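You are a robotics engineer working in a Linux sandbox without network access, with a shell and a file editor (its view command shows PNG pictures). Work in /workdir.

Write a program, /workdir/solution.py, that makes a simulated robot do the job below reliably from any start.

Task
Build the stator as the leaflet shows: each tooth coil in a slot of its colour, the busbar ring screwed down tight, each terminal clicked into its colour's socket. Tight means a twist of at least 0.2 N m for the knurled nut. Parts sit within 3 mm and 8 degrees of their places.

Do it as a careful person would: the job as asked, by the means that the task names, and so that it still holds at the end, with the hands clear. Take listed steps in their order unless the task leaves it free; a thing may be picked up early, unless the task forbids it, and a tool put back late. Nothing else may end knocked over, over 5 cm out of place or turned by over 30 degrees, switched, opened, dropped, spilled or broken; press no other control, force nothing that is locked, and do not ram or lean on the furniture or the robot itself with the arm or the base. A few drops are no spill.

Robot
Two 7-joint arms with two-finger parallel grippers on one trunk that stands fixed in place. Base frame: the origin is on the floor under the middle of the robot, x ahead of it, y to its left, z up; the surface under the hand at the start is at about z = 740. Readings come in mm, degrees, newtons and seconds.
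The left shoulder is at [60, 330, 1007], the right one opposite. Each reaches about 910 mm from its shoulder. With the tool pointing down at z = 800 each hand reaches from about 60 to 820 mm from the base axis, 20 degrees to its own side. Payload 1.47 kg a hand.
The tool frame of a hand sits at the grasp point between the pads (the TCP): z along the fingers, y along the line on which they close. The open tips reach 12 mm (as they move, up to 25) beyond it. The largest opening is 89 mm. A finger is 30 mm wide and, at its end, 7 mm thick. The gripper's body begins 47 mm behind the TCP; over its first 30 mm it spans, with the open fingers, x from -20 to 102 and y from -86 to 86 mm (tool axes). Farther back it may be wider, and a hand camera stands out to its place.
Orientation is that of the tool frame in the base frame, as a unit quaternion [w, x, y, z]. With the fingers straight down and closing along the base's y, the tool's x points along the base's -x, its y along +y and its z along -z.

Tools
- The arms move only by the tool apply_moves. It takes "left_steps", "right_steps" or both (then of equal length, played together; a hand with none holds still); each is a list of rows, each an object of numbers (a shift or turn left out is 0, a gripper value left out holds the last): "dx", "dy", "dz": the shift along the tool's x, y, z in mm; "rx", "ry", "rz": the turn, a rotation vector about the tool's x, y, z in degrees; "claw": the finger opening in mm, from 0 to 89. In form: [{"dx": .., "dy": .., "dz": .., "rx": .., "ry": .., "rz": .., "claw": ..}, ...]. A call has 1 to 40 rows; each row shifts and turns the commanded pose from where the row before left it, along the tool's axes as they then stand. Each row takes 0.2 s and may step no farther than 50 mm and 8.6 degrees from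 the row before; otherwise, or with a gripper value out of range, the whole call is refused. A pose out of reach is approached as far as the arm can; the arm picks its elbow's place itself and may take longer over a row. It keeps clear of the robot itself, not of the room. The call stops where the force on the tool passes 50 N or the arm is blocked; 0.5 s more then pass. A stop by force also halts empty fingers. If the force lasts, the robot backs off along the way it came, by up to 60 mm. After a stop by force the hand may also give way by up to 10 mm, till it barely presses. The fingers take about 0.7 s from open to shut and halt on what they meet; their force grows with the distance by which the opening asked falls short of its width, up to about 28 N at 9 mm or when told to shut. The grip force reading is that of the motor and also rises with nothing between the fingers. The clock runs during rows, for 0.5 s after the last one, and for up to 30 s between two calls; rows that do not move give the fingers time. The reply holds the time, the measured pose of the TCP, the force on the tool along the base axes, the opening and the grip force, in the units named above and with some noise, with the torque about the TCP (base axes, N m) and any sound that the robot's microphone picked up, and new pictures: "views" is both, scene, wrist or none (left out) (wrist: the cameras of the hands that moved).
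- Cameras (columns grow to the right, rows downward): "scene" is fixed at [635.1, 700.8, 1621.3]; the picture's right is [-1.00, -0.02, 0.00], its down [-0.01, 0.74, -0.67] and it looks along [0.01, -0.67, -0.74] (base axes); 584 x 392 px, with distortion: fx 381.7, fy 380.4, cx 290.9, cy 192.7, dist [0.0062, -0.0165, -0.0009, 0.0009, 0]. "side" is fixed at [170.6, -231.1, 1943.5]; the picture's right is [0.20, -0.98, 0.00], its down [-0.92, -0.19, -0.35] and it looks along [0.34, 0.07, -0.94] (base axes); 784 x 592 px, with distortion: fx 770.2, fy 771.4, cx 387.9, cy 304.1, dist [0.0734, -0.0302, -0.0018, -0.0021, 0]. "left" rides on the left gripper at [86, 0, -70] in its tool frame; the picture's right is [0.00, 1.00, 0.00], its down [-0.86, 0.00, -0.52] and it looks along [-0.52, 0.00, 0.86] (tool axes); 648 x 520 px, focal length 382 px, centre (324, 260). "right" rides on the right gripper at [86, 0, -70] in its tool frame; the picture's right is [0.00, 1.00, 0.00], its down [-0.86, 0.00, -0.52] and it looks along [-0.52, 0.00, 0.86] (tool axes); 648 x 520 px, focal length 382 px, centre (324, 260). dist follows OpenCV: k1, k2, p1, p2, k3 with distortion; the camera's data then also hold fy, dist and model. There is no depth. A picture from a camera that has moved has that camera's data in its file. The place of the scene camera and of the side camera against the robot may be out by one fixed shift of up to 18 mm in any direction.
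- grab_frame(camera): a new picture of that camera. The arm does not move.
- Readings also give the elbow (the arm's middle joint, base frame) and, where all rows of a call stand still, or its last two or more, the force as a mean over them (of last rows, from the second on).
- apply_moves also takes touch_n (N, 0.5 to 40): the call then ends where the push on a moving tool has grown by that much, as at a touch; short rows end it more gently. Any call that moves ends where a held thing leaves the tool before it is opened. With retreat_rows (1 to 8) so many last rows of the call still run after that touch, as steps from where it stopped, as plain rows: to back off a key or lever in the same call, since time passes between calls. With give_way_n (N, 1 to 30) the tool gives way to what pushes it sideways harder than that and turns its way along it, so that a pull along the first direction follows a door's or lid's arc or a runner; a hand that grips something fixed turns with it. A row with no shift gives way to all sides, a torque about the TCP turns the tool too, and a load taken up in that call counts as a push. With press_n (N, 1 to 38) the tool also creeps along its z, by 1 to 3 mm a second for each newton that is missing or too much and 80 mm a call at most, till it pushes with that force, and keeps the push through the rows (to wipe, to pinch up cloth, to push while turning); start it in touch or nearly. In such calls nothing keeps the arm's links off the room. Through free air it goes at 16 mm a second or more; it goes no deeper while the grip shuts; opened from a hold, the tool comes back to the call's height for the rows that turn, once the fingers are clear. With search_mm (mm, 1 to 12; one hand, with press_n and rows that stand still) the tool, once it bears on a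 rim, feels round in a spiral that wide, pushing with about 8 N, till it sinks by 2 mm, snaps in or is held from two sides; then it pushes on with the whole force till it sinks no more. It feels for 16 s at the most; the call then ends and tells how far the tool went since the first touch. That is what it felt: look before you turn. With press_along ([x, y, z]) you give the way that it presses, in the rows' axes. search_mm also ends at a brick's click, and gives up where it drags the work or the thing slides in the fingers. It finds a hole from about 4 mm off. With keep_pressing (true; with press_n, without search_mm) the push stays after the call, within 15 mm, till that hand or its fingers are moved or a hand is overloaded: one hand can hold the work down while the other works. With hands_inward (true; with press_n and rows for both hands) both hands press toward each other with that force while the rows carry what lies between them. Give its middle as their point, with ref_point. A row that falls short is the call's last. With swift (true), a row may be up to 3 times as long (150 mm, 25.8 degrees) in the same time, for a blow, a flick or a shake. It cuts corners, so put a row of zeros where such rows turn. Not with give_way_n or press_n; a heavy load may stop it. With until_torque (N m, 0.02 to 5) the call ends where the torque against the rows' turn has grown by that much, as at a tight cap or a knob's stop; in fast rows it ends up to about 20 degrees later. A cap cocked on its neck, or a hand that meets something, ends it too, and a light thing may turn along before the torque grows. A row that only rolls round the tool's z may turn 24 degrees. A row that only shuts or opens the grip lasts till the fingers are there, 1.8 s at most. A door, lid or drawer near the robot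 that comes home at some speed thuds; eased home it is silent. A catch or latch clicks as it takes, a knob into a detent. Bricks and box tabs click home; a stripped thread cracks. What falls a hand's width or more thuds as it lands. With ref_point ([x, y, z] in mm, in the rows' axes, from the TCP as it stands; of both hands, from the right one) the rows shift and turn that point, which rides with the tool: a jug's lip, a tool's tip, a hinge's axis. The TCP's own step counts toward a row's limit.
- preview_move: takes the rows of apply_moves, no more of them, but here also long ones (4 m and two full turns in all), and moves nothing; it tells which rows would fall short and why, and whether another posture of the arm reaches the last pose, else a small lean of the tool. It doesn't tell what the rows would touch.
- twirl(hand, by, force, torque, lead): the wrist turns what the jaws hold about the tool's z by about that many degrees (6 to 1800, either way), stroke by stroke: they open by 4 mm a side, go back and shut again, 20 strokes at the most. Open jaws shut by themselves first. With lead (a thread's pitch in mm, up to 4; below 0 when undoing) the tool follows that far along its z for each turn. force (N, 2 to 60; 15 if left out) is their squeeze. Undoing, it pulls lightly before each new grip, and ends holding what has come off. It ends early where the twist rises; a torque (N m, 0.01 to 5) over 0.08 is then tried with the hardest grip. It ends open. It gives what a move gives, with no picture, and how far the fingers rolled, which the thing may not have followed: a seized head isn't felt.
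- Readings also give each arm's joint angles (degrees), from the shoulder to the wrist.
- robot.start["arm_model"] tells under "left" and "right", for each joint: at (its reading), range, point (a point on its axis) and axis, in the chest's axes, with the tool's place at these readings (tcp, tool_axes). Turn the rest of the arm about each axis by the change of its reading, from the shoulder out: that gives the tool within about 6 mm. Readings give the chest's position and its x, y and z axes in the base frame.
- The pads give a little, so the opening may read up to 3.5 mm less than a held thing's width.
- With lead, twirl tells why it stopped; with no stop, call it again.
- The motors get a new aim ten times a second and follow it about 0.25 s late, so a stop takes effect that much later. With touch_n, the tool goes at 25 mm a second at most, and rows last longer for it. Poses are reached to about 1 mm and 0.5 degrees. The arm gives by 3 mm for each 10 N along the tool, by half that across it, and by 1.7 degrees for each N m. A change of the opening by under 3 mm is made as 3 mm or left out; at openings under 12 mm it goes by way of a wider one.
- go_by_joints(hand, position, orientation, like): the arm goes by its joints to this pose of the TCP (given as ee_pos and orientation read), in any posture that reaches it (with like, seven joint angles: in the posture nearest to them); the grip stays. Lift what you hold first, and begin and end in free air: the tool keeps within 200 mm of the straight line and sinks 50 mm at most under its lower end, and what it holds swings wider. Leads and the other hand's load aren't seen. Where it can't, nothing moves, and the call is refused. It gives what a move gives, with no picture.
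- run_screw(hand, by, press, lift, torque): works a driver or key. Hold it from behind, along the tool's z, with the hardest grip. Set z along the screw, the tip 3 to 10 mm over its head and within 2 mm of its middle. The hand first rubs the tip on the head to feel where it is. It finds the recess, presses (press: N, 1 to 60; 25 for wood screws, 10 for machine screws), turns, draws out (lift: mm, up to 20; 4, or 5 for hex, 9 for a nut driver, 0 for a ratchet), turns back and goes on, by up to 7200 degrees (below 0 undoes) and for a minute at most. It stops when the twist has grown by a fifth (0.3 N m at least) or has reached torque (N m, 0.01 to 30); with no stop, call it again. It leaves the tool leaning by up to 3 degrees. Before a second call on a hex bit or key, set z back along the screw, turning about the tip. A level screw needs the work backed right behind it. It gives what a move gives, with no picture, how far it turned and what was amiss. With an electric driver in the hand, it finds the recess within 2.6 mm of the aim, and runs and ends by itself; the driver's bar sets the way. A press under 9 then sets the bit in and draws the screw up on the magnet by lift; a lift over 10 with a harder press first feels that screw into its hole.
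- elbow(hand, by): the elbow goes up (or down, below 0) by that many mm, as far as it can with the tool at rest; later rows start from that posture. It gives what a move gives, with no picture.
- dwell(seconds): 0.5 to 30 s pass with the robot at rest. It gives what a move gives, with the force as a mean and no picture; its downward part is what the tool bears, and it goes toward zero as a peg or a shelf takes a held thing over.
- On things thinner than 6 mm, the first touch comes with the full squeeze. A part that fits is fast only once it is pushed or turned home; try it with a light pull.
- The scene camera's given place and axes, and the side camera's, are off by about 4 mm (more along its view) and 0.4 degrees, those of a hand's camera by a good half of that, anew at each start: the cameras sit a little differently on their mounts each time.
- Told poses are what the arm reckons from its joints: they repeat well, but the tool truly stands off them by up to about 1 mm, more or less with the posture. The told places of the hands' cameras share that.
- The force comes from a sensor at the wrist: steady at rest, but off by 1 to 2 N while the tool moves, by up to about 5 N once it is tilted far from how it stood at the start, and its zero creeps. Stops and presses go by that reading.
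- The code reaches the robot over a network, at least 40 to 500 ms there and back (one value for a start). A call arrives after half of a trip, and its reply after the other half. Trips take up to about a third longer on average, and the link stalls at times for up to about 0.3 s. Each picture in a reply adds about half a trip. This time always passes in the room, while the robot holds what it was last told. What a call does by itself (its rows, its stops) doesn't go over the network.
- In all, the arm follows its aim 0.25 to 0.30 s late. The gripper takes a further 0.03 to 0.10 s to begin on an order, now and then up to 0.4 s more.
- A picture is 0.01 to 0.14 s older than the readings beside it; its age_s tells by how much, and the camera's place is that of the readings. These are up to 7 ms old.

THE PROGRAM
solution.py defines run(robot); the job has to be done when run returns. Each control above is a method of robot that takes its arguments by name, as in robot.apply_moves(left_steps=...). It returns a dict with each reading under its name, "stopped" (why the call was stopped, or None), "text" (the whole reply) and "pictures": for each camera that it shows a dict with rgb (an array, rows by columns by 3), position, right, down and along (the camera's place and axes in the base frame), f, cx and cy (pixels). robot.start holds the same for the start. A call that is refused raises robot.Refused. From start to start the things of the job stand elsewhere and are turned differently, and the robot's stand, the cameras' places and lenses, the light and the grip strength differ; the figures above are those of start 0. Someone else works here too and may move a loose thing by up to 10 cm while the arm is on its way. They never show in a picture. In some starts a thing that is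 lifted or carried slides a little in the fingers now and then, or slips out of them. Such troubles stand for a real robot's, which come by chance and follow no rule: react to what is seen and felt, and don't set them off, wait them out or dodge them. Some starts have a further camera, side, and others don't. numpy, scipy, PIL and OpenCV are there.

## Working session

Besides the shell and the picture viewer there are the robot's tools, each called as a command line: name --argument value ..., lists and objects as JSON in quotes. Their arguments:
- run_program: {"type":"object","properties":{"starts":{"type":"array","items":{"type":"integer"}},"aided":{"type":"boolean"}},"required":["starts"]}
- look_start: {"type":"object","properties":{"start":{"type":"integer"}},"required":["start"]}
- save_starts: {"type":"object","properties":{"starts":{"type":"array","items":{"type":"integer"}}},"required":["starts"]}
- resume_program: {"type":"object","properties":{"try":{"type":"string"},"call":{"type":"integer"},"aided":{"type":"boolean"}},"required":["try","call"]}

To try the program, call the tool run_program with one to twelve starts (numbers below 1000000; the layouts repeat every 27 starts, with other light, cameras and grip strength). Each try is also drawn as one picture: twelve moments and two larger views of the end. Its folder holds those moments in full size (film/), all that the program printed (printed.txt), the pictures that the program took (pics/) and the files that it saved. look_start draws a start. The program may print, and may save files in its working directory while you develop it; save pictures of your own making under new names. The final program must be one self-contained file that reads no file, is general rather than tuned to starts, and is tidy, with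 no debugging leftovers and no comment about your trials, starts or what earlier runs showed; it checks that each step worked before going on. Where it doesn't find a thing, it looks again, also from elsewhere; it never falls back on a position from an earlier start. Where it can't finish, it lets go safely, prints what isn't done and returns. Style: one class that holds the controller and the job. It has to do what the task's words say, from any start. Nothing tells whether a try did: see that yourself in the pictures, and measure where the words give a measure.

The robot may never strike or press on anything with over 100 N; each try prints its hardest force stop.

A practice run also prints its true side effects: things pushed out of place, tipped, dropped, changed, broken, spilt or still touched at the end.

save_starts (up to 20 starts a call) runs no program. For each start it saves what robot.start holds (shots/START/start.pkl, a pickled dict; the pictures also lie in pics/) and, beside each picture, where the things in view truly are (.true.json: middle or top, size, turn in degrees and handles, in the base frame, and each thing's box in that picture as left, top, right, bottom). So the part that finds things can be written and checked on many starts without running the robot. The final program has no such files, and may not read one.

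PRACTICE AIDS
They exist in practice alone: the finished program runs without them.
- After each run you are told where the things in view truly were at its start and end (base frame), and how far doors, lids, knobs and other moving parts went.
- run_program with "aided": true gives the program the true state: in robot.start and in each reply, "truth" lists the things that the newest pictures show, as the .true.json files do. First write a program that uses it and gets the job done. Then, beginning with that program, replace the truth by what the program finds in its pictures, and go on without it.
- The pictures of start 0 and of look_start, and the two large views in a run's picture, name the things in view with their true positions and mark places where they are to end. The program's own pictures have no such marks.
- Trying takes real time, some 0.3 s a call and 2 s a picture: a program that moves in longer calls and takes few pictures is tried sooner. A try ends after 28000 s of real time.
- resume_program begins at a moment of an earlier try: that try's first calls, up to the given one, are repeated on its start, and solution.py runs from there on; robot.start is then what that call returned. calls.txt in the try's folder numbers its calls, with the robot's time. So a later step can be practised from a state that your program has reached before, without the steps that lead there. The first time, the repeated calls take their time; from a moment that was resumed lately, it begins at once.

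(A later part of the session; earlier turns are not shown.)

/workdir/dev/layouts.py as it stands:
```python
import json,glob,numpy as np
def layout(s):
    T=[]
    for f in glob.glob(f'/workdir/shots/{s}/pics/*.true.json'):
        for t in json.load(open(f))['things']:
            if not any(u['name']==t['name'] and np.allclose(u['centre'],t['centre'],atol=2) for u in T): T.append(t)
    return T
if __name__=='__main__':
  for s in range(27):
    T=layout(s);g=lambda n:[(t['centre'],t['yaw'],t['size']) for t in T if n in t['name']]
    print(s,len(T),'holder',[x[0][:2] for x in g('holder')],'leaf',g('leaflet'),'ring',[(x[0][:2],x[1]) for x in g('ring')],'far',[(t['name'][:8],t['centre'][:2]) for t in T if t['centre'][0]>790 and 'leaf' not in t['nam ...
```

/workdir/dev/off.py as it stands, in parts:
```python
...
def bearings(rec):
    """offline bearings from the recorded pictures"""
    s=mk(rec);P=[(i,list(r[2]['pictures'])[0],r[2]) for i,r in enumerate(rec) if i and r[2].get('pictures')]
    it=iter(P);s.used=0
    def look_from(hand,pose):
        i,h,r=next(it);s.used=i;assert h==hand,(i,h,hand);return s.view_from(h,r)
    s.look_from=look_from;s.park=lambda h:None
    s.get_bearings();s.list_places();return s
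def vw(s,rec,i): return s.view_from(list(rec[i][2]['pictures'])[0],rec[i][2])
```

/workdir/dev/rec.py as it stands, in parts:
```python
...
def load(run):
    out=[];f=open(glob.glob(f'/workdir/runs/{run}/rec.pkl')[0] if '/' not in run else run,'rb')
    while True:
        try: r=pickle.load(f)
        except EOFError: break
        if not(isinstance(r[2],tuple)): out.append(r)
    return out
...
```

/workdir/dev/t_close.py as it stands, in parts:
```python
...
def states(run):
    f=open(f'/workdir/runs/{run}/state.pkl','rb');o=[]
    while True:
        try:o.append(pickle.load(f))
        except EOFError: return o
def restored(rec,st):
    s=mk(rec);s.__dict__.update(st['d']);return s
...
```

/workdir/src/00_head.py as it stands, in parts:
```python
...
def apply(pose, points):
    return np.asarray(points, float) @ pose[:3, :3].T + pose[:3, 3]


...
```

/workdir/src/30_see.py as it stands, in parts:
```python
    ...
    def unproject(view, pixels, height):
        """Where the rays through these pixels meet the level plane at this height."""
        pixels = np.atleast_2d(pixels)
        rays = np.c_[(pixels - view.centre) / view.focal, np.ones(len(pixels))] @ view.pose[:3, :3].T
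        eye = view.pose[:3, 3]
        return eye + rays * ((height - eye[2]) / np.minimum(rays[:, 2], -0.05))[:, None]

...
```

```bash
cd /workdir; cat src/50_plan.py src/60_job.py; cat dev/tail.py dev/mk.sh
```

```text
    # ------------------------------------------------------------------ choosing grips

    @staticmethod
    def pinches(part):
        """Where the pads can close on a part: the point between them, the line that they close
        along, the width there, and the pitches of the hand at which the part can then be fitted."""
        upright, gentle = abs(part.pose[2, 2]) > 0.9, (0, 12, -12, 24, -24)
        if part.kind == "coil":
            return ([((0, 0, 0), 0, 24.3, gentle), ((3, 0, 0), 90, 26, ())] if upright
                    else [((2.9, 0, 33), 0, 29.8, ()), ((0, 0, 33), 90, 26, ())])
        if part.kind == "ring":
            return [((0, 60.2, 0), 90, 50.8, gentle[:3])] + [
                (apply(turn(z=way), (46.4, 0, 0)), way, 23, ()) for way in range(214, 330, 28)]
        if part.kind == "nut":
            return [((0, 0, 7), way, 25.6, gentle[:3] if upright else ()) for way in range(0, 180, 18)]
        return [((0, 0, 2.7), 90, 14.8, () if upright else (55, -55)), ((0, 0, 12), 90, 14.8, ()),
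                ((0, 0, TERMINAL_LENGTH / 2), None, TERMINAL_LENGTH, ())]

    @staticmethod
    def pad_pose(point, yaw, pitch, bite, opening):
        """The tool pose whose lowest pad corner is level with a point, and whose pads are centred
        over that point where they are bite higher."""
        slope = np.radians(max(abs(pitch), 1e-3))
        centre = (min(30 * np.cos(slope), bite / np.tan(slope)) - bite * np.tan(slope)) / 2
        side = 1 if pitch >= 0 else -1
        corner = apply(shift(*point) @ turn(z=yaw), (-side * centre, 0, 0))
        return tool(corner, yaw, pitch) @ shift(15 * side, 0, -StatorBuilder.fingertip(opening))

    def grips(self, part):
        """The ways to take a part from where it lies, each with the tool's pose in the part's frame."""
        tall = part.kind == "coil" and part.pose[2, 2] > 0.9
        height, bite = (50.5, 11.5) if tall else (1.6, 10.5 if part.kind == "ring" else 6.3)
        found = []
        for point, way, width, fitting in self.pinches(part):
            closing = part.pose[:3, :3] @ ((0, 0, 1) if way is None else turn(z=way)[:3, 0])
            if abs(closing[2]) > 0.1:
                continue
            x, y, _ = apply(part.pose, point)
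            pitches = fitting if 55 in fitting else (0, 12, -12, 24, -24, 36, -36, 46)
            for yaw, pitch in itertools.product(heading(closing) + np.array([90, -90]), pitches):
                pose = self.pad_pose((x, y, part.level + height), yaw, pitch, bite, width)
                if 55 in fitting and (pitch < 0 or pose[:3, 2] @ part.pose[:3, 2] < 0):
                    continue
                found.append(Record(pose=np.linalg.inv(part.pose) @ pose, width=width, opening=width + 13,
                                    fits=pitch in fitting,
                                    cost=abs(pitch) / 16 * (55 not in fitting) + 0.5 * (not fitting)))
        return found

    def judge(self, hand, poses, lifts, grip, rows):
        """The cost of working at each tool pose, coming down onto it from lifts higher."""
        highs = poses.copy()
        highs[:, 2, 3] += lifts
        joints, cost = self.inverse(hand, highs)
        left = np.flatnonzero(np.isfinite(cost))
        if len(left):
            balls = self.hand_balls(grip.width, grip.opening)
            room = self.clearance(poses[left], balls, rows, self.table)
            sideways = self.clearance(poses[left], balls, rows, -np.inf)
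            cost[left] += (self.inverse(hand, poses[left], joints[left])[1]
                           + np.where(room > 0, np.maximum(0, 1 - sideways / 10), np.inf))
        return cost

    def pick_costs(self, hand, part, grips):
        rows, costs = self.obstacles(without=part), np.zeros(len(grips))
        for width in {grip.width for grip in grips}:
            alike = [index for index, grip in enumerate(grips) if grip.width == width]
            poses = np.array([part.pose @ grips[index].pose for index in alike])
            costs[alike] = self.judge(hand, poses, CARRY_HEIGHT, grips[alike[0]], rows)
        return costs + [grip.cost for grip in grips]

    def letting_go(self, kind, seat, grip):
        """The tool pose at which a part is let go. A coil slides down the last of its slot alone,
        as the fingers have to stay over its neighbours."""
        pose = seat @ grip.pose
        if kind == "coil":
            lowest = apply(pose, self.finger_points(grip.width))[:, 2].min()
            return shift(z=seat[2, 3] + COIL_HEIGHT + 2 - lowest) @ pose
        return shift(z=THREAD_START - RING_TOP) @ pose if kind == "nut" else pose

    def best_seat(self, hand, grip, places):
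        """The cheapest way for a hand with this grip to fill one of these places: cost, place, spin."""
        kind = places[0].kind
        options = [(place, spin) for place in places
                   for spin in (range(0, 360, 15) if kind in ("nut", "terminal") else [0])]
        seats = [self.housing @ place.pose @ turn(z=spin) for place, spin in options]
        poses = np.array([self.letting_go(kind, seat, grip) for seat in seats])
        lifts = self.lift_over(kind, poses, grip)
        costs = self.judge(hand, poses, lifts, Record(width=grip.width, opening=grip.width + 8), self.obstacles())
        return (costs.min(), *options[costs.argmin()])

    def lift_over(self, kind, poses, grip):
        """How much higher than these poses a hand with a part in it is at the carrying height."""
        points = apply(np.linalg.inv(grip.pose), self.corners(Record(kind=kind, pose=np.eye(4))))
        balls = np.vstack([self.hand_balls(grip.width), np.c_[points, np.zeros(len(points))]])
        depth = RING_HEIGHT if kind == "ring" else 0
        return depth - self.clearance(poses, balls, [], self.table + CARRY_HEIGHT)

    def ways_to_take(self, part):
        """The grips with which either hand can take a part, as (cost, hand, grip), cheapest first."""
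        grips = self.grips(part)
        ways = [(cost, hand, grip) for hand in HANDS
                for cost, grip in zip(self.pick_costs(hand, part, grips), grips) if np.isfinite(cost)]
        return sorted(ways, key=lambda way: way[0])

    def direct_plan(self, part, ways, places):
        best = None
        for cost, hand, grip in ways:
            if grip.fits and (best is None or cost < best.cost - 0.5):
                more, place, spin = self.best_seat(hand, grip, places)
                if np.isfinite(more) and (best is None or cost + more < best.cost):
                    best = Record(cost=cost + more, part=part, hand=hand, grip=grip, place=place, spin=spin)
        return best

    def free_spots(self, part):
        """Points of the table with room for this part, those on its way to the housing first."""
        spots = np.array([(x, y, self.table) for x in range(390, 760, 45) for y in range(-500, 501, 50)])
        room = self.gaps(self.obstacles(without=part), spots)[0].min(1) - SHAPES[part.kind].reach
        detour = sum(np.linalg.norm(spots - end, axis=1) for end in (self.middle(part), self.housing[:3, 3]))
        order = np.argsort(detour + 4 * np.maximum(0, 45 - room))
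        return spots[order][(room > 15)[order] & (np.abs(spots[order, 1] - self.housing[1, 3]) < 500)]

    def setting_down(self, kind, rests, grip):
        """The tool poses that set a part down in these rests; higher where a finger is in the way."""
        poses = rests @ grip.pose
        sunk = -self.clearance(poses, self.hand_balls(grip.width, grip.opening), [], self.table + 1)
        poses[:, 2, 3] += np.clip(sunk, 0, 0 if kind == "coil" else 10)
        return poses

    def staging_plan(self, part, ways, places):
        """A plan to move a part to a spot and turn from which it can be fitted, or None."""
        shape = SHAPES[part.kind]
        rest = shape.rests[0] @ np.eye(4)
        rest[:2, 3] -= apply(rest, shape.middle)[:2]
        model = Record(kind=part.kind, pose=shift(z=self.table) @ rest, level=self.table)
        finals = sorted(((grip.cost + self.best_seat(hand, grip, places)[0], hand, grip) for hand in HANDS
                         for grip in [grip for grip in self.grips(model) if grip.fits][:10]), key=lambda way: way[0])
        finals = [way for way in finals if np.isfinite(way[0])][:6]
        ways = [way for way in ways if (rest @ way[2].pose)[2, 2] < -0.55]
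        ways = [way for hand in HANDS for way in [way for way in ways if way[1] == hand][:6]]
        rows, spots = self.obstacles(without=part), self.free_spots(part)
        for first in range(0, len(spots) if finals and ways else 0, 12):
            rests = np.array([shift(*spot) @ turn(z=yaw) @ rest for spot in spots[first:first + 12]
                              for yaw in range(0, 360, 30)])
            onward = np.min([cost + self.judge(hand, rests @ grip.pose, CARRY_HEIGHT, grip, rows)
                             for cost, hand, grip in finals], 0)
            costs = onward + [cost + self.judge(hand, self.setting_down(part.kind, rests, grip), CARRY_HEIGHT, grip, rows)
                              for cost, hand, grip in ways]
            if np.isfinite(costs.min()):
                way, index = np.unravel_index(costs.argmin(), costs.shape)
                return Record(cost=costs.min(), part=part, hand=ways[way][1], grip=ways[way][2],
                              place=None, rest=rests[index])
        return None

    def plan(self, places):
        """How to bring one of the loose parts to one of these places, or at least nearer to it."""
        options = [(part, self.ways_to_take(part)) for part in self.parts
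                   if (part.kind, part.colour) == (places[0].kind, places[0].colour)]
        for planner in (self.direct_plan, self.staging_plan):
            plans = [plan for part, ways in options for plan in [planner(part, ways, places)] if plan]
            if plans:
                return min(plans, key=lambda plan: plan.cost)
        return None

    # ------------------------------------------------------------------ taking and setting down

    def pick(self, plan):
        """Takes the plan's part after a last look at it, and lifts it to the carrying height."""
        hand, part, grip = plan.hand, plan.part, plan.grip
        goal = part.pose @ grip.pose
        self.work_with(hand)
        self.travel(hand, shift(z=CARRY_HEIGHT) @ goal)
        hover = next((height for height in range(50, int(CARRY_HEIGHT), 15) if self.clearance(
            (shift(z=height) @ goal)[None], self.hand_balls(WIDE_OPEN), self.obstacles(), self.table)[0] > 12),
            CARRY_HEIGHT)
        self.line(hand, shift(z=hover) @ goal, claw=WIDE_OPEN)
        self.note([self.snap(hand)], self.middle(part), 130)
        seen = [other for other in self.parts if other is not part
                and (other.kind, other.colour) == (part.kind, part.colour)
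                and np.linalg.norm(self.middle(other) - self.middle(part)) < 15
                and angle_between(other.pose, part.pose) < 20]
        if not seen:
            self.parts = [other for other in self.parts if other is not part]
            raise RuntimeError(f"the {part.kind} does not lie as it was last seen")
        part = plan.part = seen[0]
        goal = part.pose @ grip.pose
        if np.isinf(self.pick_costs(hand, part, [grip])[0]):
            raise RuntimeError(f"the chosen grip does not reach the {part.kind}")
        over = self.corners(part)[:, 2].max() + 12 - apply(goal, self.finger_points(grip.opening))[:, 2].min()
        self.line(hand, shift(z=hover) @ goal, claw=grip.opening)
        self.line(hand, shift(z=min(hover, over)) @ goal)
        short = self.lower(hand, goal)
        if short > 3:
            raise RuntimeError(f"a finger met something on its way down to the {part.kind}")
        if self.reply["stopped"]:
            self.rise(hand, 1.0)
        self.set_claw(hand, 0)
        if abs(self.opening(hand) - grip.width) > 2.5:
            self.set_claw(hand, grip.opening)
            raise RuntimeError(f"the fingers did not close on the {part.kind} as they should")
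        self.parts = [other for other in self.parts if other is not part]
        self.arms[hand].load = Record(kind=part.kind, colour=part.colour, width=self.opening(hand),
                                      grip=np.linalg.inv(part.pose) @ self.arms[hand].aim)
        self.rise(hand, 10, step=5)
        self.rise_clear(hand)

    def held(self, hand):
        load = self.arms[hand].load
        return Record(pose=load.grip, width=load.width, opening=load.width + 13)

    def let_go(self, hand, by=8.0):
        load, self.arms[hand].load = self.arms[hand].load, None
        self.set_claw(hand, load.width + by)

    def set_down(self, hand, rest):
        load = self.arms[hand].load
        goal = self.setting_down(load.kind, rest[None], self.held(hand))[0]
        self.travel(hand, shift(z=CARRY_HEIGHT) @ goal)
        self.line(hand, shift(z=22) @ goal)
        if self.lower(hand, goal, touch=3.0, step=2.5) > 12:
            raise RuntimeError(f"something is in the way where the {load.kind} was to be set down")
        self.let_go(hand, 13)
        self.parts.append(Record(kind=load.kind, colour=load.colour, pose=rest, level=self.table))
        self.rise_clear(hand)

    # ------------------------------------------------------------------ fitting

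    def hover_over(self, plan, height):
        """Brings the held part over its place, this much higher than its seat, and takes a last look.
        Returns the seat."""
        hand, kind = plan.hand, plan.place.kind
        arm = self.arms[hand]
        seat = arm.housing @ plan.place.pose @ turn(z=plan.spin)
        goal = seat @ arm.load.grip
        self.travel(hand, shift(z=self.lift_over(kind, goal[None], self.held(hand))[0]) @ goal)
        self.line(hand, shift(z=height) @ goal)
        self.last_look(hand, self.snap(hand), seat)
        return seat

    def last_look(self, hand, view, seat):
        pass

    def sink(self, hand, goal, hover, slack, tries):
        """Lowers the held part to a goal, trying these shifts and turns in turn where it sticks."""
        for x, y, yaw in tries:
            centre = shift(*self.housing[:3, 3])
            aim = shift(x, y) @ centre @ turn(z=yaw) @ np.linalg.inv(centre) @ goal
            self.line(hand, shift(z=hover) @ aim)
            short = self.lower(hand, aim, step=3.0)
            if short < slack:
                return
            hover = short + 3
            self.rise(hand, 3)
        raise RuntimeError(f"the {self.arms[hand].load.kind} does not go into its place")

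    def feel(self, hand, point, force):
        """Presses on a point with the shut fingertips; returns how much higher it is than given."""
        aim = self.arms[hand].aim
        pitch = np.degrees(np.arcsin(aim[2, 0]))
        goal = self.pad_pose(point, heading(aim[:3, 0]), pitch * (abs(pitch) > 2), 1.0, 0)
        self.line(hand, shift(z=16) @ goal, claw=0)
        return self.lower(hand, shift(z=-5) @ goal, touch=force, step=2.0) - 5

    def fit_coil(self, plan):
        hand, over = plan.hand, COIL_HEIGHT + 8
        seat = self.hover_over(plan, over)
        goal = self.letting_go("coil", seat, self.held(hand))
        hover = over - goal[2, 3] + (seat @ self.arms[hand].load.grip)[2, 3]
        self.sink(hand, goal, hover, 20, [(0, 0, 0)] + [(*point, 0) for radius in (1.5, 3) for point in circle(radius, corners=6)])
        self.let_go(hand)
        self.rise(hand, 22)
        if abs(self.feel(hand, apply(seat, (0, 0, COIL_HEIGHT)), 6)) > 2:
            raise RuntimeError("the coil is not down in its slot")

    def fit_ring(self, plan):
        hand, over = plan.hand, STUD_TOP - POST_TOP + 8
        seat = self.hover_over(plan, over)
        tries = [(0, 0, 0)] + [(*point, yaw) for radius in (1.2, 2.4) for yaw in (0, 0.8, -0.8)
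                               for point in circle(radius, corners=6)]
        self.sink(hand, seat @ self.arms[hand].load.grip, over, 4, tries)
        self.let_go(hand, 12)
        self.rise(hand, 25)
        if abs(self.feel(hand, apply(seat, (0, 48, RING_HEIGHT)), 8)) > 2:
            raise RuntimeError("the ring is not down on its posts")

    def fit_nut(self, plan):
        hand, over = plan.hand, STUD_TOP - RING_TOP + 6
        seat = self.hover_over(plan, over)
        goal = self.letting_go("nut", seat, self.held(hand))
        self.sink(hand, goal, over - (THREAD_START - RING_TOP), STUD_TOP - THREAD_START - 1.7,
                  [(0, 0, 0)] + [(*point, 0) for radius in (1.2, 2.4) for point in circle(radius, corners=8)])
        self.let_go(hand)

    def tighten(self, place):
        """Runs a nut down its stud till it is tight, and feels that it then sits on the ring."""
        options = []
        for hand in HANDS:
            arm = self.arms[hand]
            point = apply(arm.housing @ place.pose, (0, 0, 5 + self.fingertip(25.6)))
            pose = tool(point, heading(point - arm.shoulder))
            options.append((self.inverse(hand, (shift(z=35) @ pose)[None])[1][0]
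                            + np.linalg.norm(point - arm.shoulder) / 1000 + 0.3 * arm.parked, hand, pose))
        _, hand, pose = min(options, key=lambda option: option[0])
        self.work_with(hand)
        self.travel(hand, shift(z=35) @ pose)
        self.set_claw(hand, 38)
        if self.lower(hand, pose) > 2:
            raise RuntimeError("the fingers do not get round the nut")
        for _ in range(5):
            self.reply = self.robot.twirl(hand=hand, by=1080, force=15, torque=NUT_TORQUE, lead=THREAD_PITCH)
            self.arms[hand].aim = self.measured(hand)
            if "rose to the torque" in self.reply["text"]:
                break
            self.line(hand, pose)
        else:
            raise RuntimeError("the nut does not get tight")
        self.rise(hand, 25)
        beside_stud = apply(self.arms[hand].aim, (0, 12, 0))[:2]
        if abs(self.feel(hand, (*beside_stud, self.arms[hand].housing[2, 3] + RING_TOP + NUT_HEIGHT), 4)) > 1.5:
            raise RuntimeError("the nut is not down on the ring")

    def fit_terminal(self, plan):
        hand, over = plan.hand, TERMINAL_LENGTH - TERMINAL_BODY + 6
        seat = self.hover_over(plan, over)
        self.sink(hand, shift(z=2.5) @ seat @ self.arms[hand].load.grip, over - 2.5, 3,
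                  [(0, 0, 0)] + [(*point, 0) for radius in (1.3, 2.6) for point in circle(radius, corners=8)])
        self.push_down(hand, CLICK_FORCE)
        clicked = "snap" in self.reply["text"]
        self.let_go(hand)
        self.rise(hand, 35)
        if not clicked:
            raise RuntimeError("the terminal did not click")

    # ------------------------------------------------------------------ the job

    def list_places(self):
        def place(kind, colour, pose):
            return Record(kind=kind, colour=colour, pose=pose, filled=False)

        self.places = [place("coil", colour, turn(z=40 * index) @ shift(SLOT_RADIUS, 0, BORE_FLOOR))
                       for colour in COLOURS for index in range(9) if self.slot_colours[index] == colour]
        self.places += [place("ring", None, RING_SEAT)]
        self.places += [place("nut", None, shift(*stud, RING_TOP)) for stud in STUDS]
        self.places += [place("terminal", COLOURS[index], RING_SEAT @ shift(
            (index - 1) * SOCKET_SPACING, SOCKET_OFFSET, RING_HEIGHT + TERMINAL_BODY) @ turn(x=180))
            for index in (2, 1, 0)]

    def fill(self, places):
        """Fills one of these places, which all take the same kind of part."""
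        for attempt in range(12):
            try:
                plan = self.plan(places)
                if plan is None:
                    self.note(self.survey(attempt))
                    continue
                self.pick(plan)
                if plan.place is None:
                    self.set_down(plan.hand, plan.rest)
                    continue
                getattr(self, "fit_" + plan.place.kind)(plan)
                plan.place.filled = True
                return plan.place
            except RuntimeError as trouble:
                print("Trouble:", trouble)
                if any(arm.load for arm in self.arms.values()):
                    raise
        raise RuntimeError("no part")

    def build(self):
        self.get_bearings()
        self.list_places()
        while todo := [place for place in self.places if not place.filled]:
            place = self.fill([place for place in todo if (place.kind, place.colour) == (todo[0].kind, todo[0].colour)])
            if place.kind == "nut":
                self.tighten(place)
        for hand in HANDS:
            self.park(hand)


def run(robot):
    StatorBuilder(robot).build()


import sys, pickle, traceback, time
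class Spy:
    def __init__(s, robot):
        s.r=robot; s.start=robot.start; s.Refused=robot.Refused; s.n=0; s.log=open('log.txt','w',buffering=1); s.b=None
        s.rec=open('rec.pkl','wb'); pickle.dump(('start',{},robot.start),s.rec)
    def state(s,b,hand,a):
        with open('state.pkl','ab') as f: pickle.dump(dict(n=s.n,hand=hand,a=a,d={k:v for k,v in b.__dict__.items() if k not in('robot','reply')}),f)
    def __getattr__(s,name):
        f=getattr(s.r,name)
        def call(**kw):
            st=[fr.name for fr in traceback.extract_stack()[:-1] if fr.filename==__file__ or 'solution' in fr.filename]
            st='>'.join(x for x in st if x not in('run','build','play','call','<listcomp>','<module>'))
            try: r=f(**kw)
            except s.Refused as e:
                s.log.write(f'REFUSED {name} {st} {e}\n'); pickle.dump((name,kw,('refused',str(e))),s.rec); raise
            s.n+=1
            h=kw.get('hand') or ('left' if 'left_steps' in kw else 'right')
            rows=kw.get(h+'_steps',[])
            ex=[l for l in r['text'].split('\n') if not l.startswith(('time','left_','right_','chest','stopped: None')) and len(l)<600]
            s.log.write(f"{s.n} t={r['time']:.0f} {h[0].upper()} {st} n={len(rows)} p={r[h+'_ee_pos']} F={r[h+'_force']} w={r[h+'_grip_width']} {'STOP '+r['stopped'][:60] if r['stopped'] else ''} {' | '.join(x for x in ex if 'heard' in x or name=='twirl' or 'search' in x)[:300]}\n")
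            pickle.dump((name,kw,r),s.rec); s.rec.flush()
            return r
        return call
class Dev(StatorBuilder):
    def true_off(s,part):
        T=[t for t in s.reply.get('truth',[]) if part.kind in t['name'] and (part.colour or '') in t['name'] and 'holder' not in t['name']]
        if not T: return None
        c=apply(part.pose,{'coil':(2.9,0,31),'ring':(5,13.4,6),'nut':(0,0,7),'terminal':(0,0,16.75)}[part.kind])
        t=min(T,key=lambda t:np.linalg.norm(c-t['centre']))
        return (t['centre']-c).round(1).tolist(),'yaw',None if part.kind in('nut','terminal') else round((t['yaw']-heading(part.pose[:3,0])+180)%360-180,1),'tilt',t['tilt']
    def last_look(s,hand,view,*a):
        L=s.arms[hand].load
        P=lambda: Record(kind=L.kind,colour=L.colour,pose=view.tool@np.linalg.inv(L.grip))
        dbg('INHAND',L.kind,L.colour,s.true_off(P()))
        s.robot.state(s,hand,a)
        r=super().last_look(hand,view,*a)
        dbg('AFTER',L.kind,L.colour,s.true_off(P()))
        return r
def run(robot):
    spy=Spy(robot)
    import builtins
    def pr(*a,**k): spy.log.write('PRINT '+' '.join(map(str,a))+'\n'); builtins.print(*a,**k)
    globals()['print']=pr; globals()['dbg']=lambda *a: spy.log.write('DBG '+' '.join(map(str,a))+'\n')
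    b=Dev(spy);spy.b=b; t0=time.process_time()
    try: b.build()
    except Exception as e:
        spy.log.write(traceback.format_exc()); builtins.print('EXC',repr(e)[:200])
    builtins.print('calls',spy.n,'t',round(b.reply['time']),'cpu',round(time.process_time()-t0))
def restore(robot,run,n):
    """a builder as it stood at the hover snap n of that run, on a resumed robot"""
    sys.path.insert(0,'/workdir/dev')
    f=open(f'/workdir/runs/{run}/state.pkl','rb')
    while (st:=pickle.load(f))['n']!=n: pass
    spy=Spy(robot);b=Dev.__new__(Dev);b.__dict__.update(st['d']);b.robot=spy;b.reply=robot.start
    globals()['dbg']=lambda *a: spy.log.write('DBG '+' '.join(map(str,a))+'\n')
    return b,st['hand'],st['a']
#!/bin/sh
cd /workdir
if [ "$1" = final ]; then cat src/*.py > solution.py; else cat src/*.py dev/tail.py > solution.py; fi
python3 -m py_compile solution.py && wc -l solution.py
```

```bash
cd /workdir; ls runs | tr '\n' ' '; echo; grep -h -o "heard[^|]*" runs/*/log.txt | sort | uniq -c | sort -rn | head -20; cat dev/t_plan.py dev/off.py dev/t_close.py dev/ed.py dev/rec.py; grep -h "twirl\|tighten" runs/012*/log.txt | cut -c1-330
```

```text
003_start0 004_start0 005_start0 006_start0 007_start0 008_start0 009_start0 010_start1 010_start12 010_start13 010_start19 010_start2 010_start21 010_start22 010_start25 010_start3 010_start4 010_start7 010_start8 011_start0 012_start0 013_start1 013_start12 013_start13 013_start3 013_start5 013_start6 014_start12 015_start12 
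     11 heard: snap
      2 heard: thud
      1 heard: pop
import sys,pickle,time,glob;sys.path.insert(0,'/workdir/dev')
exec(''.join(open(f).read() for f in sorted(glob.glob('/workdir/src/*.py'))))
from layouts import layout
class R: Refused=KeyError
def mk(st):
    r=R();r.start=pickle.load(open(f'/workdir/shots/{st}/start.pkl','rb'));return StatorBuilder(r)
def reply(v): return {'pictures':{v['h']:v},v['h']+'_ee_pos':v['tcp'][:3,3],v['h']+'_grip_width':v['w']}
def topart(t):
    k=[k for k in SHAPES if k in t['name']]
    if not k or 'holder' in t['name']: return None
    k=k[0];c=([c for c in COLOURS if t['name'].startswith(c)]+[None])[0];P=shift(*t['centre'][:2],740)@turn(z=t['yaw'] if k!='nut' else 0)
    P=P@{'coil':shift(-2.9),'ring':shift(-5,-13.4),'nut':np.eye(4),'terminal':shift(-16.75)@SHAPES['terminal'].rests[0]}[k]
    return Record(kind=k,colour=c,pose=P,level=740.)
if __name__=='__main__':
  for st in map(int,sys.argv[1:]):
    s=mk(st);V=pickle.load(open(f'/workdir/runs/010_start{st}/views.pkl','rb'));t0=time.time()
    views=[s.view_from(v['h'],reply(v)) for v in V]
    ok=s.find_housing(views),s.find_furniture(views);s.note(views)
    print(st,ok,s.housing[:2,3].round(),round(heading(s.housing[:3,0]),1),''.join(c[0] for c in s.slot_colours),np.round(s.furniture[:2],1)[:,:5].tolist(),len(s.parts),[len(s.viewpoints(h,apply(s.housing,(0,0,62)),245,[(-150,-12),(-80,12),(0,35),(0,0),(80,12),(150,-12)])) for h in HANDS],round(time.time()-t0,1))
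    s.housing=shift(*(s.housing[:2,3]/10).round()*10,740);s.parts=[p for p in map(topart,layout(st)) if p];s.list_places();o=[];t0=time.time()
    while todo:=[p for p in s.places if not p.filled]:
        pl=s.plan([p for p in todo if (p.kind,p.colour)==(todo[0].kind,todo[0].colour)])
        if pl is None: o.append('FAIL'+todo[0].kind);todo[0].filled=True;continue
        pit=round(np.degrees(np.arcsin((pl.part.pose@pl.grip.pose)[2,0])))
        o.append(f"{'*' if pl.place is None else ''}{pl.part.kind[0]}{pl.hand[0].upper()}{pit}/{pl.cost:.1f}")
        if pl.place is None: pl.part.pose=pl.rest
        else: pl.place.filled=True;s.parts=[p for p in s.parts if p is not pl.part]
        if len(o)>30: break
    print('   ',' '.join(o),round(time.time()-t0,1))
import sys,pickle,time,glob;sys.path.insert(0,'/workdir/dev')
exec(''.join(open(f).read() for f in sorted(glob.glob('/workdir/src/*.py'))))
from rec import load
class R: Refused=KeyError
def mk(rec):
    r=R();r.start=rec[0][2];return StatorBuilder(r)
def topart(t):
    k=[k for k in SHAPES if k in t['name']]
    if not k or 'holder' in t['name']: return None
    k=k[0];c=([c for c in COLOURS if t['name'].startswith(c)]+[None])[0];P=shift(*t['centre'][:2],740)@turn(z=t['yaw'] if k!='nut' else 0)
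    P=P@{'coil':shift(-2.9),'ring':shift(-5,-13.4),'nut':np.eye(4),'terminal':shift(-16.75)@SHAPES['terminal'].rests[0]}[k]
    return Record(kind=k,colour=c,pose=P,level=740.)
class Replay:
    Refused=KeyError
    def __init__(s,rec): s.rec=rec;s.start=rec[0][2];s.n=0
    def __getattr__(s,name):
        def call(**kw):
            s.n+=1;assert s.rec[s.n][0]==name,(s.n,name);return s.rec[s.n][2]
        return call
def bearings(rec):
    """offline bearings from the recorded pictures"""
    s=mk(rec);P=[(i,list(r[2]['pictures'])[0],r[2]) for i,r in enumerate(rec) if i and r[2].get('pictures')]
    it=iter(P);s.used=0
    def look_from(hand,pose):
        i,h,r=next(it);s.used=i;assert h==hand,(i,h,hand);return s.view_from(h,r)
    s.look_from=look_from;s.park=lambda h:None
    s.get_bearings();s.list_places();return s
def vw(s,rec,i): return s.view_from(list(rec[i][2]['pictures'])[0],rec[i][2])
exec(open('/workdir/dev/off.py').read())
def states(run):
    f=open(f'/workdir/runs/{run}/state.pkl','rb');o=[]
    while True:
        try:o.append(pickle.load(f))
        except EOFError: return o
def restored(rec,st):
    s=mk(rec);s.__dict__.update(st['d']);return s
def names(run): return {int(l.split()[0]):l.split()[3] for l in open(f'/workdir/runs/{run}/log.txt') if l[0].isdigit()}
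CEN={'coil':(2.9,0,31),'ring':(5,13.4,6),'nut':(0,0,7),'terminal':(0,0,16.75)}
if __name__=='__main__':
  E={}
  for run in sys.argv[1:]:
    rec=load(run);S=states(run);s=restored(rec,S[0]);N=names(run)
    for i,n in N.items():
        if n.endswith('pick>snap'):
            v=vw(s,rec,i);T=[t for t in rec[i][2]['truth'] if 'holder' not in t['name']]
            t=min(T,key=lambda t:np.linalg.norm(t['centre'][:2]-v.tool[:2,3]))
            P=[p for p in s.find_parts(v,np.array(t['centre']),60) if p.kind in t['name'] and (p.colour or '') in t['name'] and np.linalg.norm(apply(p.pose,CEN[p.kind])-t['centre'])<15]
            if not P: print('MISS',run,i,t['name'],t['centre']);continue
            p=P[0];e=apply(p.pose,CEN[p.kind])-t['centre'];e=apply(turn(z=-heading(v.tool[:3,0])),e)
            dy=0 if p.kind=='nut' else (heading(p.pose[:3,2 if p.kind=='terminal' else 0])-t['yaw']+180)%360-180
            if abs(dy)>4 or np.abs(e[:2]).max()>2.3: print('BAD',run,i,t['name'],e.round(1),round(dy),round(p.score,2),t['tilt'])
            else: E.setdefault(p.kind,[]).append((*e[:2],dy,p.score))
  for k,e in E.items(): e=np.array(e);print(k,len(e),'mean',e.mean(0).round(2),'sd',e.std(0).round(2),'min',e[:,3].min().round(2))
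def sub(p,a,b):
    p='/workdir/src/'+p if not p.startswith('/') else p
    s=open(p).read();assert s.count(a)==1,(p,s.count(a),a);open(p,'w').write(s.replace(a,b))
def cut(p,a,b,new):
    """replace from the start of a up to (not including) b; b None = to the end"""
    p='/workdir/src/'+p
    s=open(p).read();i=s.index(a);j=len(s) if b is None else s.index(b,i+1);open(p,'w').write(s[:i]+new+s[j:])
import pickle,glob,sys,numpy as np,cv2
def load(run):
    out=[];f=open(glob.glob(f'/workdir/runs/{run}/rec.pkl')[0] if '/' not in run else run,'rb')
    while True:
        try: r=pickle.load(f)
        except EOFError: break
        if not(isinstance(r[2],tuple)): out.append(r)
    return out
def pics(run,calls,out,cols=3,scale=0.6,crop=None):
    sys.path.insert(0,'/workdir/dev');from mont import mont
    R=load(run);ims=[list(R[c][2]['pictures'].values())[0]['rgb'][...,::-1] for c in calls]
    mont(ims,out,cols,scale,crop,[str(c) for c in calls])
if __name__=='__main__':
    a=sys.argv
    if a[2]=='text':
        R=load(a[1])
        for c in a[3:]: print(c,{k:(v if not isinstance(v,list) or len(v)<3 else (len(v),v[0])) for k,v in R[int(c)][1].items()},R[int(c)][2]['text'][:1500])
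    else: pics(a[1],list(map(int,a[5:])),'/tmp/m.png',int(a[2]),float(a[3]),None if a[4]=='-' else list(map(int,a[4].split(','))))
346 t=535 L tighten>travel>rise_clear>rise>line n=1 p=[578.7, -8.8, 891.2] F=[-0.1, 0.6, -0.4] w=34.4  
347 t=536 L tighten>travel>swing n=0 p=[580.0, -10.0, 892.7] F=[-0.2, 0.8, -0.5] w=34.4  
348 t=536 L tighten>set_claw n=1 p=[580.1, -10.1, 892.8] F=[-0.3, 0.8, -0.4] w=38.4  
349 t=539 L tighten>lower>line n=9 p=[580.1, -9.8, 857.3] F=[-0.2, 0.8, -0.3] w=38.4  
350 t=601 L tighten n=0 p=[579.7, -10.0, 855.1] F=[0.0, 0.8, -0.2] w=38.1  fingers rolled: 1070.0 | strokes: 7
351 t=607 L tighten>line n=25 p=[579.8, -10.1, 857.1] F=[-0.5, 0.9, -0.4] w=38.1  
352 t=669 L tighten n=0 p=[580.1, -10.3, 854.2] F=[-0.2, 0.5, 0.2] w=38.1  fingers rolled: 1080.0 | strokes: 7
353 t=672 L tighten>line n=26 p=[579.2, -11.6, 854.8] F=[-0.1, 0.7, 0.1] w=38.1  
354 t=693 L tighten n=0 p=[579.9, -10.8, 854.2] F=[-0.1, 0.5, 0.0] w=38.1 STOP the twist at the wrist rose to the torque asked for fingers rolled: 21.0 | strokes: 2 | stopped: the twist at the wrist rose to the torque asked for
355 t=694 L tighten>rise>line n=1 p=[580.2, -10.5, 879.0] F=[-0.5, 0.7, 0.3] w=38.1  
356 t=695 L tighten>feel>line n=1 p=[568.1, -9.4, 882.2] F=[0.0, 0.6, -0.1] w=0.0  
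357 t=698 L tighten>feel>lower>line n=11 p=[568.1, -9.3, 866.4] F=[-0.2, 0.9, 0.4] w=0.0 STOP stopped in row 11 (left hand): the force on the tool changed 
389 t=740 L tighten>work_with>park>travel>rise_clear>rise>line n=1 p=[576.4, -195.1, 893.9] F=[0.2, 0.6, 0.9] w=33.6  
390 t=743 L tighten>work_with>park>travel>swing n=0 p=[381.0, 559.2, 1087.0] F=[-0.3, 0.5, 0.2] w=33.6  
391 t=744 R tighten>travel>swing n=0 p=[580.3, -199.4, 892.7] F=[0.4, -0.1, -0.7] w=0.0  
392 t=746 R tighten>set_claw n=1 p=[581.1, -200.5, 892.9] F=[0.1, -0.2, -1.1] w=38.1  
393 t=748 R tighten>lower>line n=9 p=[581.1, -200.5, 857.7] F=[0.2, 0.0, -1.1] w=38.1  
394 t=810 R tighten n=0 p=[580.4, -200.3, 855.7] F=[0.2, 0.0, -0.5] w=38.1  fingers rolled: 1080.0 | strokes: 7
395 t=813 R tighten>line n=26 p=[580.5, -201.0, 855.9] F=[0.4, 0.3, -0.9] w=38.1  
396 t=873 R tighten n=0 p=[579.9, -200.6, 853.2] F=[0.0, 0.4, -0.8] w=38.1  fingers rolled: 880.0 | strokes: 6
397 t=874 R tighten>line n=23 p=[579.9, -199.6, 853.5] F=[0.1, 0.6, -0.6] w=38.1  
398 t=908 R tighten n=0 p=[579.5, -200.0, 853.4] F=[0.1, 0.3, -0.6] w=38.1 STOP the twist at the wrist rose to the torque asked for fingers rolled: 213.0 | strokes: 4 | stopped: the twist at the wrist rose to the torque asked for
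399 t=909 R tighten>rise>line n=1 p=[580.0, -199.4, 878.8] F=[0.3, 0.4, -0.6] w=38.1  
400 t=910 R tighten>feel>line n=1 p=[572.0, -209.7, 882.7] F=[0.2, 0.7, -1.0] w=0.0  
401 t=912 R tighten>feel>lower>line n=11 p=[572.2, -209.6, 866.6] F=[0.0, 0.2, -0.5] w=0.0 STOP stopped in row 10 (right hand): the force on the tool change 
```

```bash
cd /workdir; grep -h -o "STOP .\{0,60\}" runs/01[2-5]*/log.txt | sed 's/[0-9]\+/N/g' | sort | uniq -c | sort -rn | head; python3 - <<'E'
import sys;sys.path.insert(0,'dev')
from rec import load
seen=set()
import re
for run in ['012_start0','013_start12','013_start6','013_start3','015_start12']:
    for n,kw,r in load(run)[1:]:
        if r['stopped']:
            k=re.sub(r'[-\d.]+','N',r['stopped'])
            if k not in seen: seen.add(k);print(run,r['stopped'])
        if 'heard' in r['text'] and 'h' not in seen: seen.add('h');print([k for k in r if not k.startswith(('left','right'))], r.get('heard'))
E
grep -n "slipped" -B2 runs/01[23]*/log.txt | grep -v PRINT | cut -c1-190 | head -40; cat dev/layouts.py
```

```text
     50 STOP stopped in row N (right hand): the force on the tool changed
     47 STOP stopped in row N (left hand): the force on the tool changed 
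     44 STOP stopped in row N (right hand): the force on the tool change
     35 STOP stopped in row N (left hand): the force on the tool changed
      8 STOP the twist at the wrist rose to the torque asked for fingers 
      4 STOP stopped in row N (left hand): the held thing left the tool; 
      1 STOP stopped in row N (right hand): the held thing left the tool;
      1 STOP stopped (left hand): the held thing left the tool; the comma
012_start0 stopped in row 11 (right hand): the force on the tool changed by as much as was asked; the commanded pose now lies on the row's line, as far along as the tool got
012_start0 stopped in row 11 (left hand): the force on the tool changed by as much as was asked; the commanded pose now lies on the row's line, as far along as the tool got
012_start0 stopped in row 1 (left hand): the held thing left the tool; the commanded pose is now the measured one
012_start0 the twist at the wrist rose to the torque asked for
['stopped', 'text', 'time', 'chest position', 'chest axes', 'heard', 'truth', 'pictures'] snap
013_start6 stopped (left hand): the held thing left the tool; the commanded pose is now the measured one
015_start12 stopped in row 1 (right hand): the held thing left the tool; the commanded pose is now the measured one
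runs/012_start0/log.txt-94-94 t=151 L fill>pick>rise>line n=2 p=[771.9, 9.4, 831.2] F=[-0.5, 1.0, 4.1] w=22.1  
runs/012_start0/log.txt-95-95 t=152 L fill>pick>rise_clear>rise>line n=4 p=[771.4, 8.8, 836.0] F=[0.6, 0.0, 0.8] w=0.0 STOP stopped in row 1 (left hand): the held thing left the tool;  
--
runs/012_start0/log.txt-478-476 t=1027 L fill>pick>rise>line n=2 p=[556.4, 132.5, 778.1] F=[-0.5, 1.6, -1.5] w=14.7  
runs/012_start0/log.txt-479-477 t=1029 L fill>pick>rise_clear>rise>line n=4 p=[556.3, 132.5, 894.6] F=[-0.5, 1.8, -1.2] w=0.0 STOP stopped in row 4 (left hand): the held thing left the tool;
--
runs/013_start13/log.txt-240-224 t=350 L fill>pick>rise>line n=2 p=[661.8, 321.8, 825.1] F=[0.4, -0.7, -2.4] w=24.8  
runs/013_start13/log.txt-241-225 t=352 L fill>pick>rise_clear>rise>line n=4 p=[662.4, 321.6, 942.4] F=[0.3, -0.3, -0.5] w=0.0 STOP stopped in row 4 (left hand): the held thing left the tool;
--
runs/013_start3/log.txt-137-129 t=206 L fill>pick>rise>line n=2 p=[770.8, 505.7, 827.8] F=[0.5, -0.5, -2.4] w=24.8  
runs/013_start3/log.txt-138-130 t=207 L fill>pick>rise_clear>rise>line n=4 p=[770.6, 505.4, 924.3] F=[-0.1, -0.5, -0.2] w=0.0 STOP stopped in row 4 (left hand): the held thing left the tool;
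--
runs/013_start6/log.txt-110-106 t=196 L fill>pick>rise_clear>rise>line n=4 p=[608.3, 341.9, 943.0] F=[-0.3, 0.4, -1.9] w=24.5  
runs/013_start6/log.txt-111-107 t=199 L fill>fit_coil>hover_over>travel>swing n=0 p=[663.6, 152.4, 959.3] F=[-0.3, -0.9, 0.0] w=0.0 STOP stopped (left hand): the held thing left the tool; th
import json,glob,numpy as np
def layout(s):
    T=[]
    for f in glob.glob(f'/workdir/shots/{s}/pics/*.true.json'):
        for t in json.load(open(f))['things']:
            if not any(u['name']==t['name'] and np.allclose(u['centre'],t['centre'],atol=2) for u in T): T.append(t)
    return T
if __name__=='__main__':
  for s in range(27):
    T=layout(s);g=lambda n:[(t['centre'],t['yaw'],t['size']) for t in T if n in t['name']]
    print(s,len(T),'holder',[x[0][:2] for x in g('holder')],'leaf',g('leaflet'),'ring',[(x[0][:2],x[1]) for x in g('ring')],'far',[(t['name'][:8],t['centre'][:2]) for t in T if t['centre'][0]>790 and 'leaf' not in t['name']])
```

```bash
cd /workdir; grep -n "calibrate.*snap" runs/012_start0/log.txt | cut -d' ' -f1,3 | tr '\n' ' '; c=$(grep "calibrate.*snap" runs/012_start0/log.txt | cut -d' ' -f1 | sed -n '2p;3p' | tr '\n' ' '); python3 dev/rec.py 012_start0 2 0.9 - $c && echo ok
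```

```text
24:24 R 26:26 R 28:28 R 30:30 R 32:32 R 37:37 L 39:39 L 42:42 L 44:44 L ok
```

View /tmp/m.png

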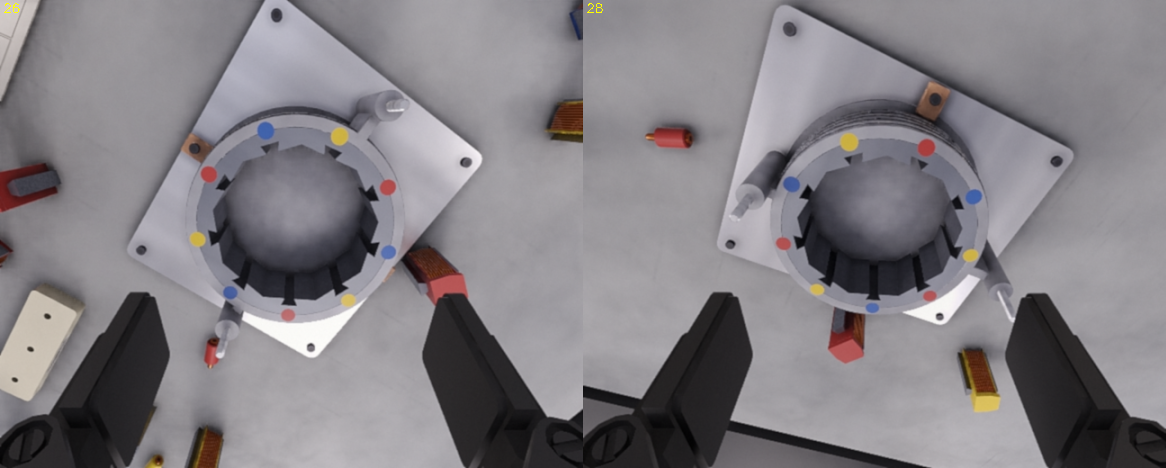

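```bash
cd /workdir; python3 - <<'E'
exec(open('/workdir/dev/t_close.py').read().split("if __name__")[0])
run='012_start0';rec=load(run);s=restored(rec,states(run)[0]);H=s.arms['right'].housing
a,b=vw(s,rec,26),vw(s,rec,28)
def tri(pa,pb):
    best=None
    for h in np.arange(0,40,.5):
        p,q=s.unproject(a,np.array(pa)/.9,s.table+h)[0],s.unproject(b,(np.array(pb)-(583,0))/.9,s.table+h)[0]
        d=np.linalg.norm(p-q)
        if best is None or d<best[0]: best=(round(d,1),apply(np.linalg.inv(H),(p+q)/2).round(1))
    return best
A=[(276,14),(465,161),(311,347),(141,250),(195,148)];B=[(790,29),(1057,160),(939,316),(730,244),(935,99)]
for pa in A:
    print(pa,min([tri(pa,pb) for pb in B],key=lambda t:t[0]))
for pb in [(922,83),(949,91),(940,119),(917,112)]: print(apply(np.linalg.inv(H),s.unproject(b,(np.array(pb)-(583,0))/.9,s.table+20)[0]).round())
print([ (t['name'],t['centre'],t['size']) for t in rec[0][2]['truth'] if not any(k in t['name'] for k in ('coil','nut','terminal')) or 'holder' in t['name']])
E
```

```text
Traceback (most recent call last):
  File "<stdin>", line 2, in <module>
  File "<string>", line 3, in states
FileNotFoundError: [Errno 2] No such file or directory: '/workdir/runs/012_start0/state.pkl'
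```

```bash
cd /workdir; python3 - <<'E'
exec(open('/workdir/dev/t_close.py').read().split("if __name__")[0])
run='012_start0';rec=load(run);s=bearings(rec);H=s.arms['right'].housing
a,b=vw(s,rec,26),vw(s,rec,28)
def tri(pa,pb):
    best=None
    for h in np.arange(0,40,.5):
        p,q=s.unproject(a,np.array(pa)/.9,s.table+h)[0],s.unproject(b,(np.array(pb)-(583,0))/.9,s.table+h)[0]
        d=np.linalg.norm(p-q)
        if best is None or d<best[0]: best=(round(d,1),apply(np.linalg.inv(H),(p+q)/2).round(1))
    return best
A=[(276,14),(465,161),(311,347),(141,250),(195,148)];B=[(790,29),(1057,160),(939,316),(730,244),(935,99)]
for pa in A:
    print(pa,min([tri(pa,pb) for pb in B],key=lambda t:t[0]))
for pb in [(922,83),(949,91),(940,119),(917,112)]: print(apply(np.linalg.inv(H),s.unproject(b,(np.array(pb)-(583,0))/.9,s.table+20)[0]).round())
print([ (t['name'],t['centre'],t['size']) for t in rec[0][2]['truth'] if not any(k in t['name'] for k in ('coil','nut','terminal')) or 'holder' in t['name']])
E
```

```text
(276, 14) (np.float64(0.1), array([  92.7, -112.5,   11.2]))
(465, 161) (np.float64(1.1), array([ -91.7, -112. ,   11.2]))
(311, 347) (np.float64(0.1), array([-92.7, 106.1,  10.7]))
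(141, 250) (np.float64(0.4), array([ 91.9, 105.4,  13.2]))
(195, 148) (np.float64(0.3), array([93.7, -0.2, 20.7]))
[99. 13. 20.]
[102.  -7.  20.]
[ 83. -10.  20.]
[81.  7. 20.]
[('busbar ring', [736.0, -505.0, 746.0], [210.0, 146.0, 12.0]), ('terminal holder', [715.0, 160.0, 747.0], [130.0, 44.0, 15.0])]
```

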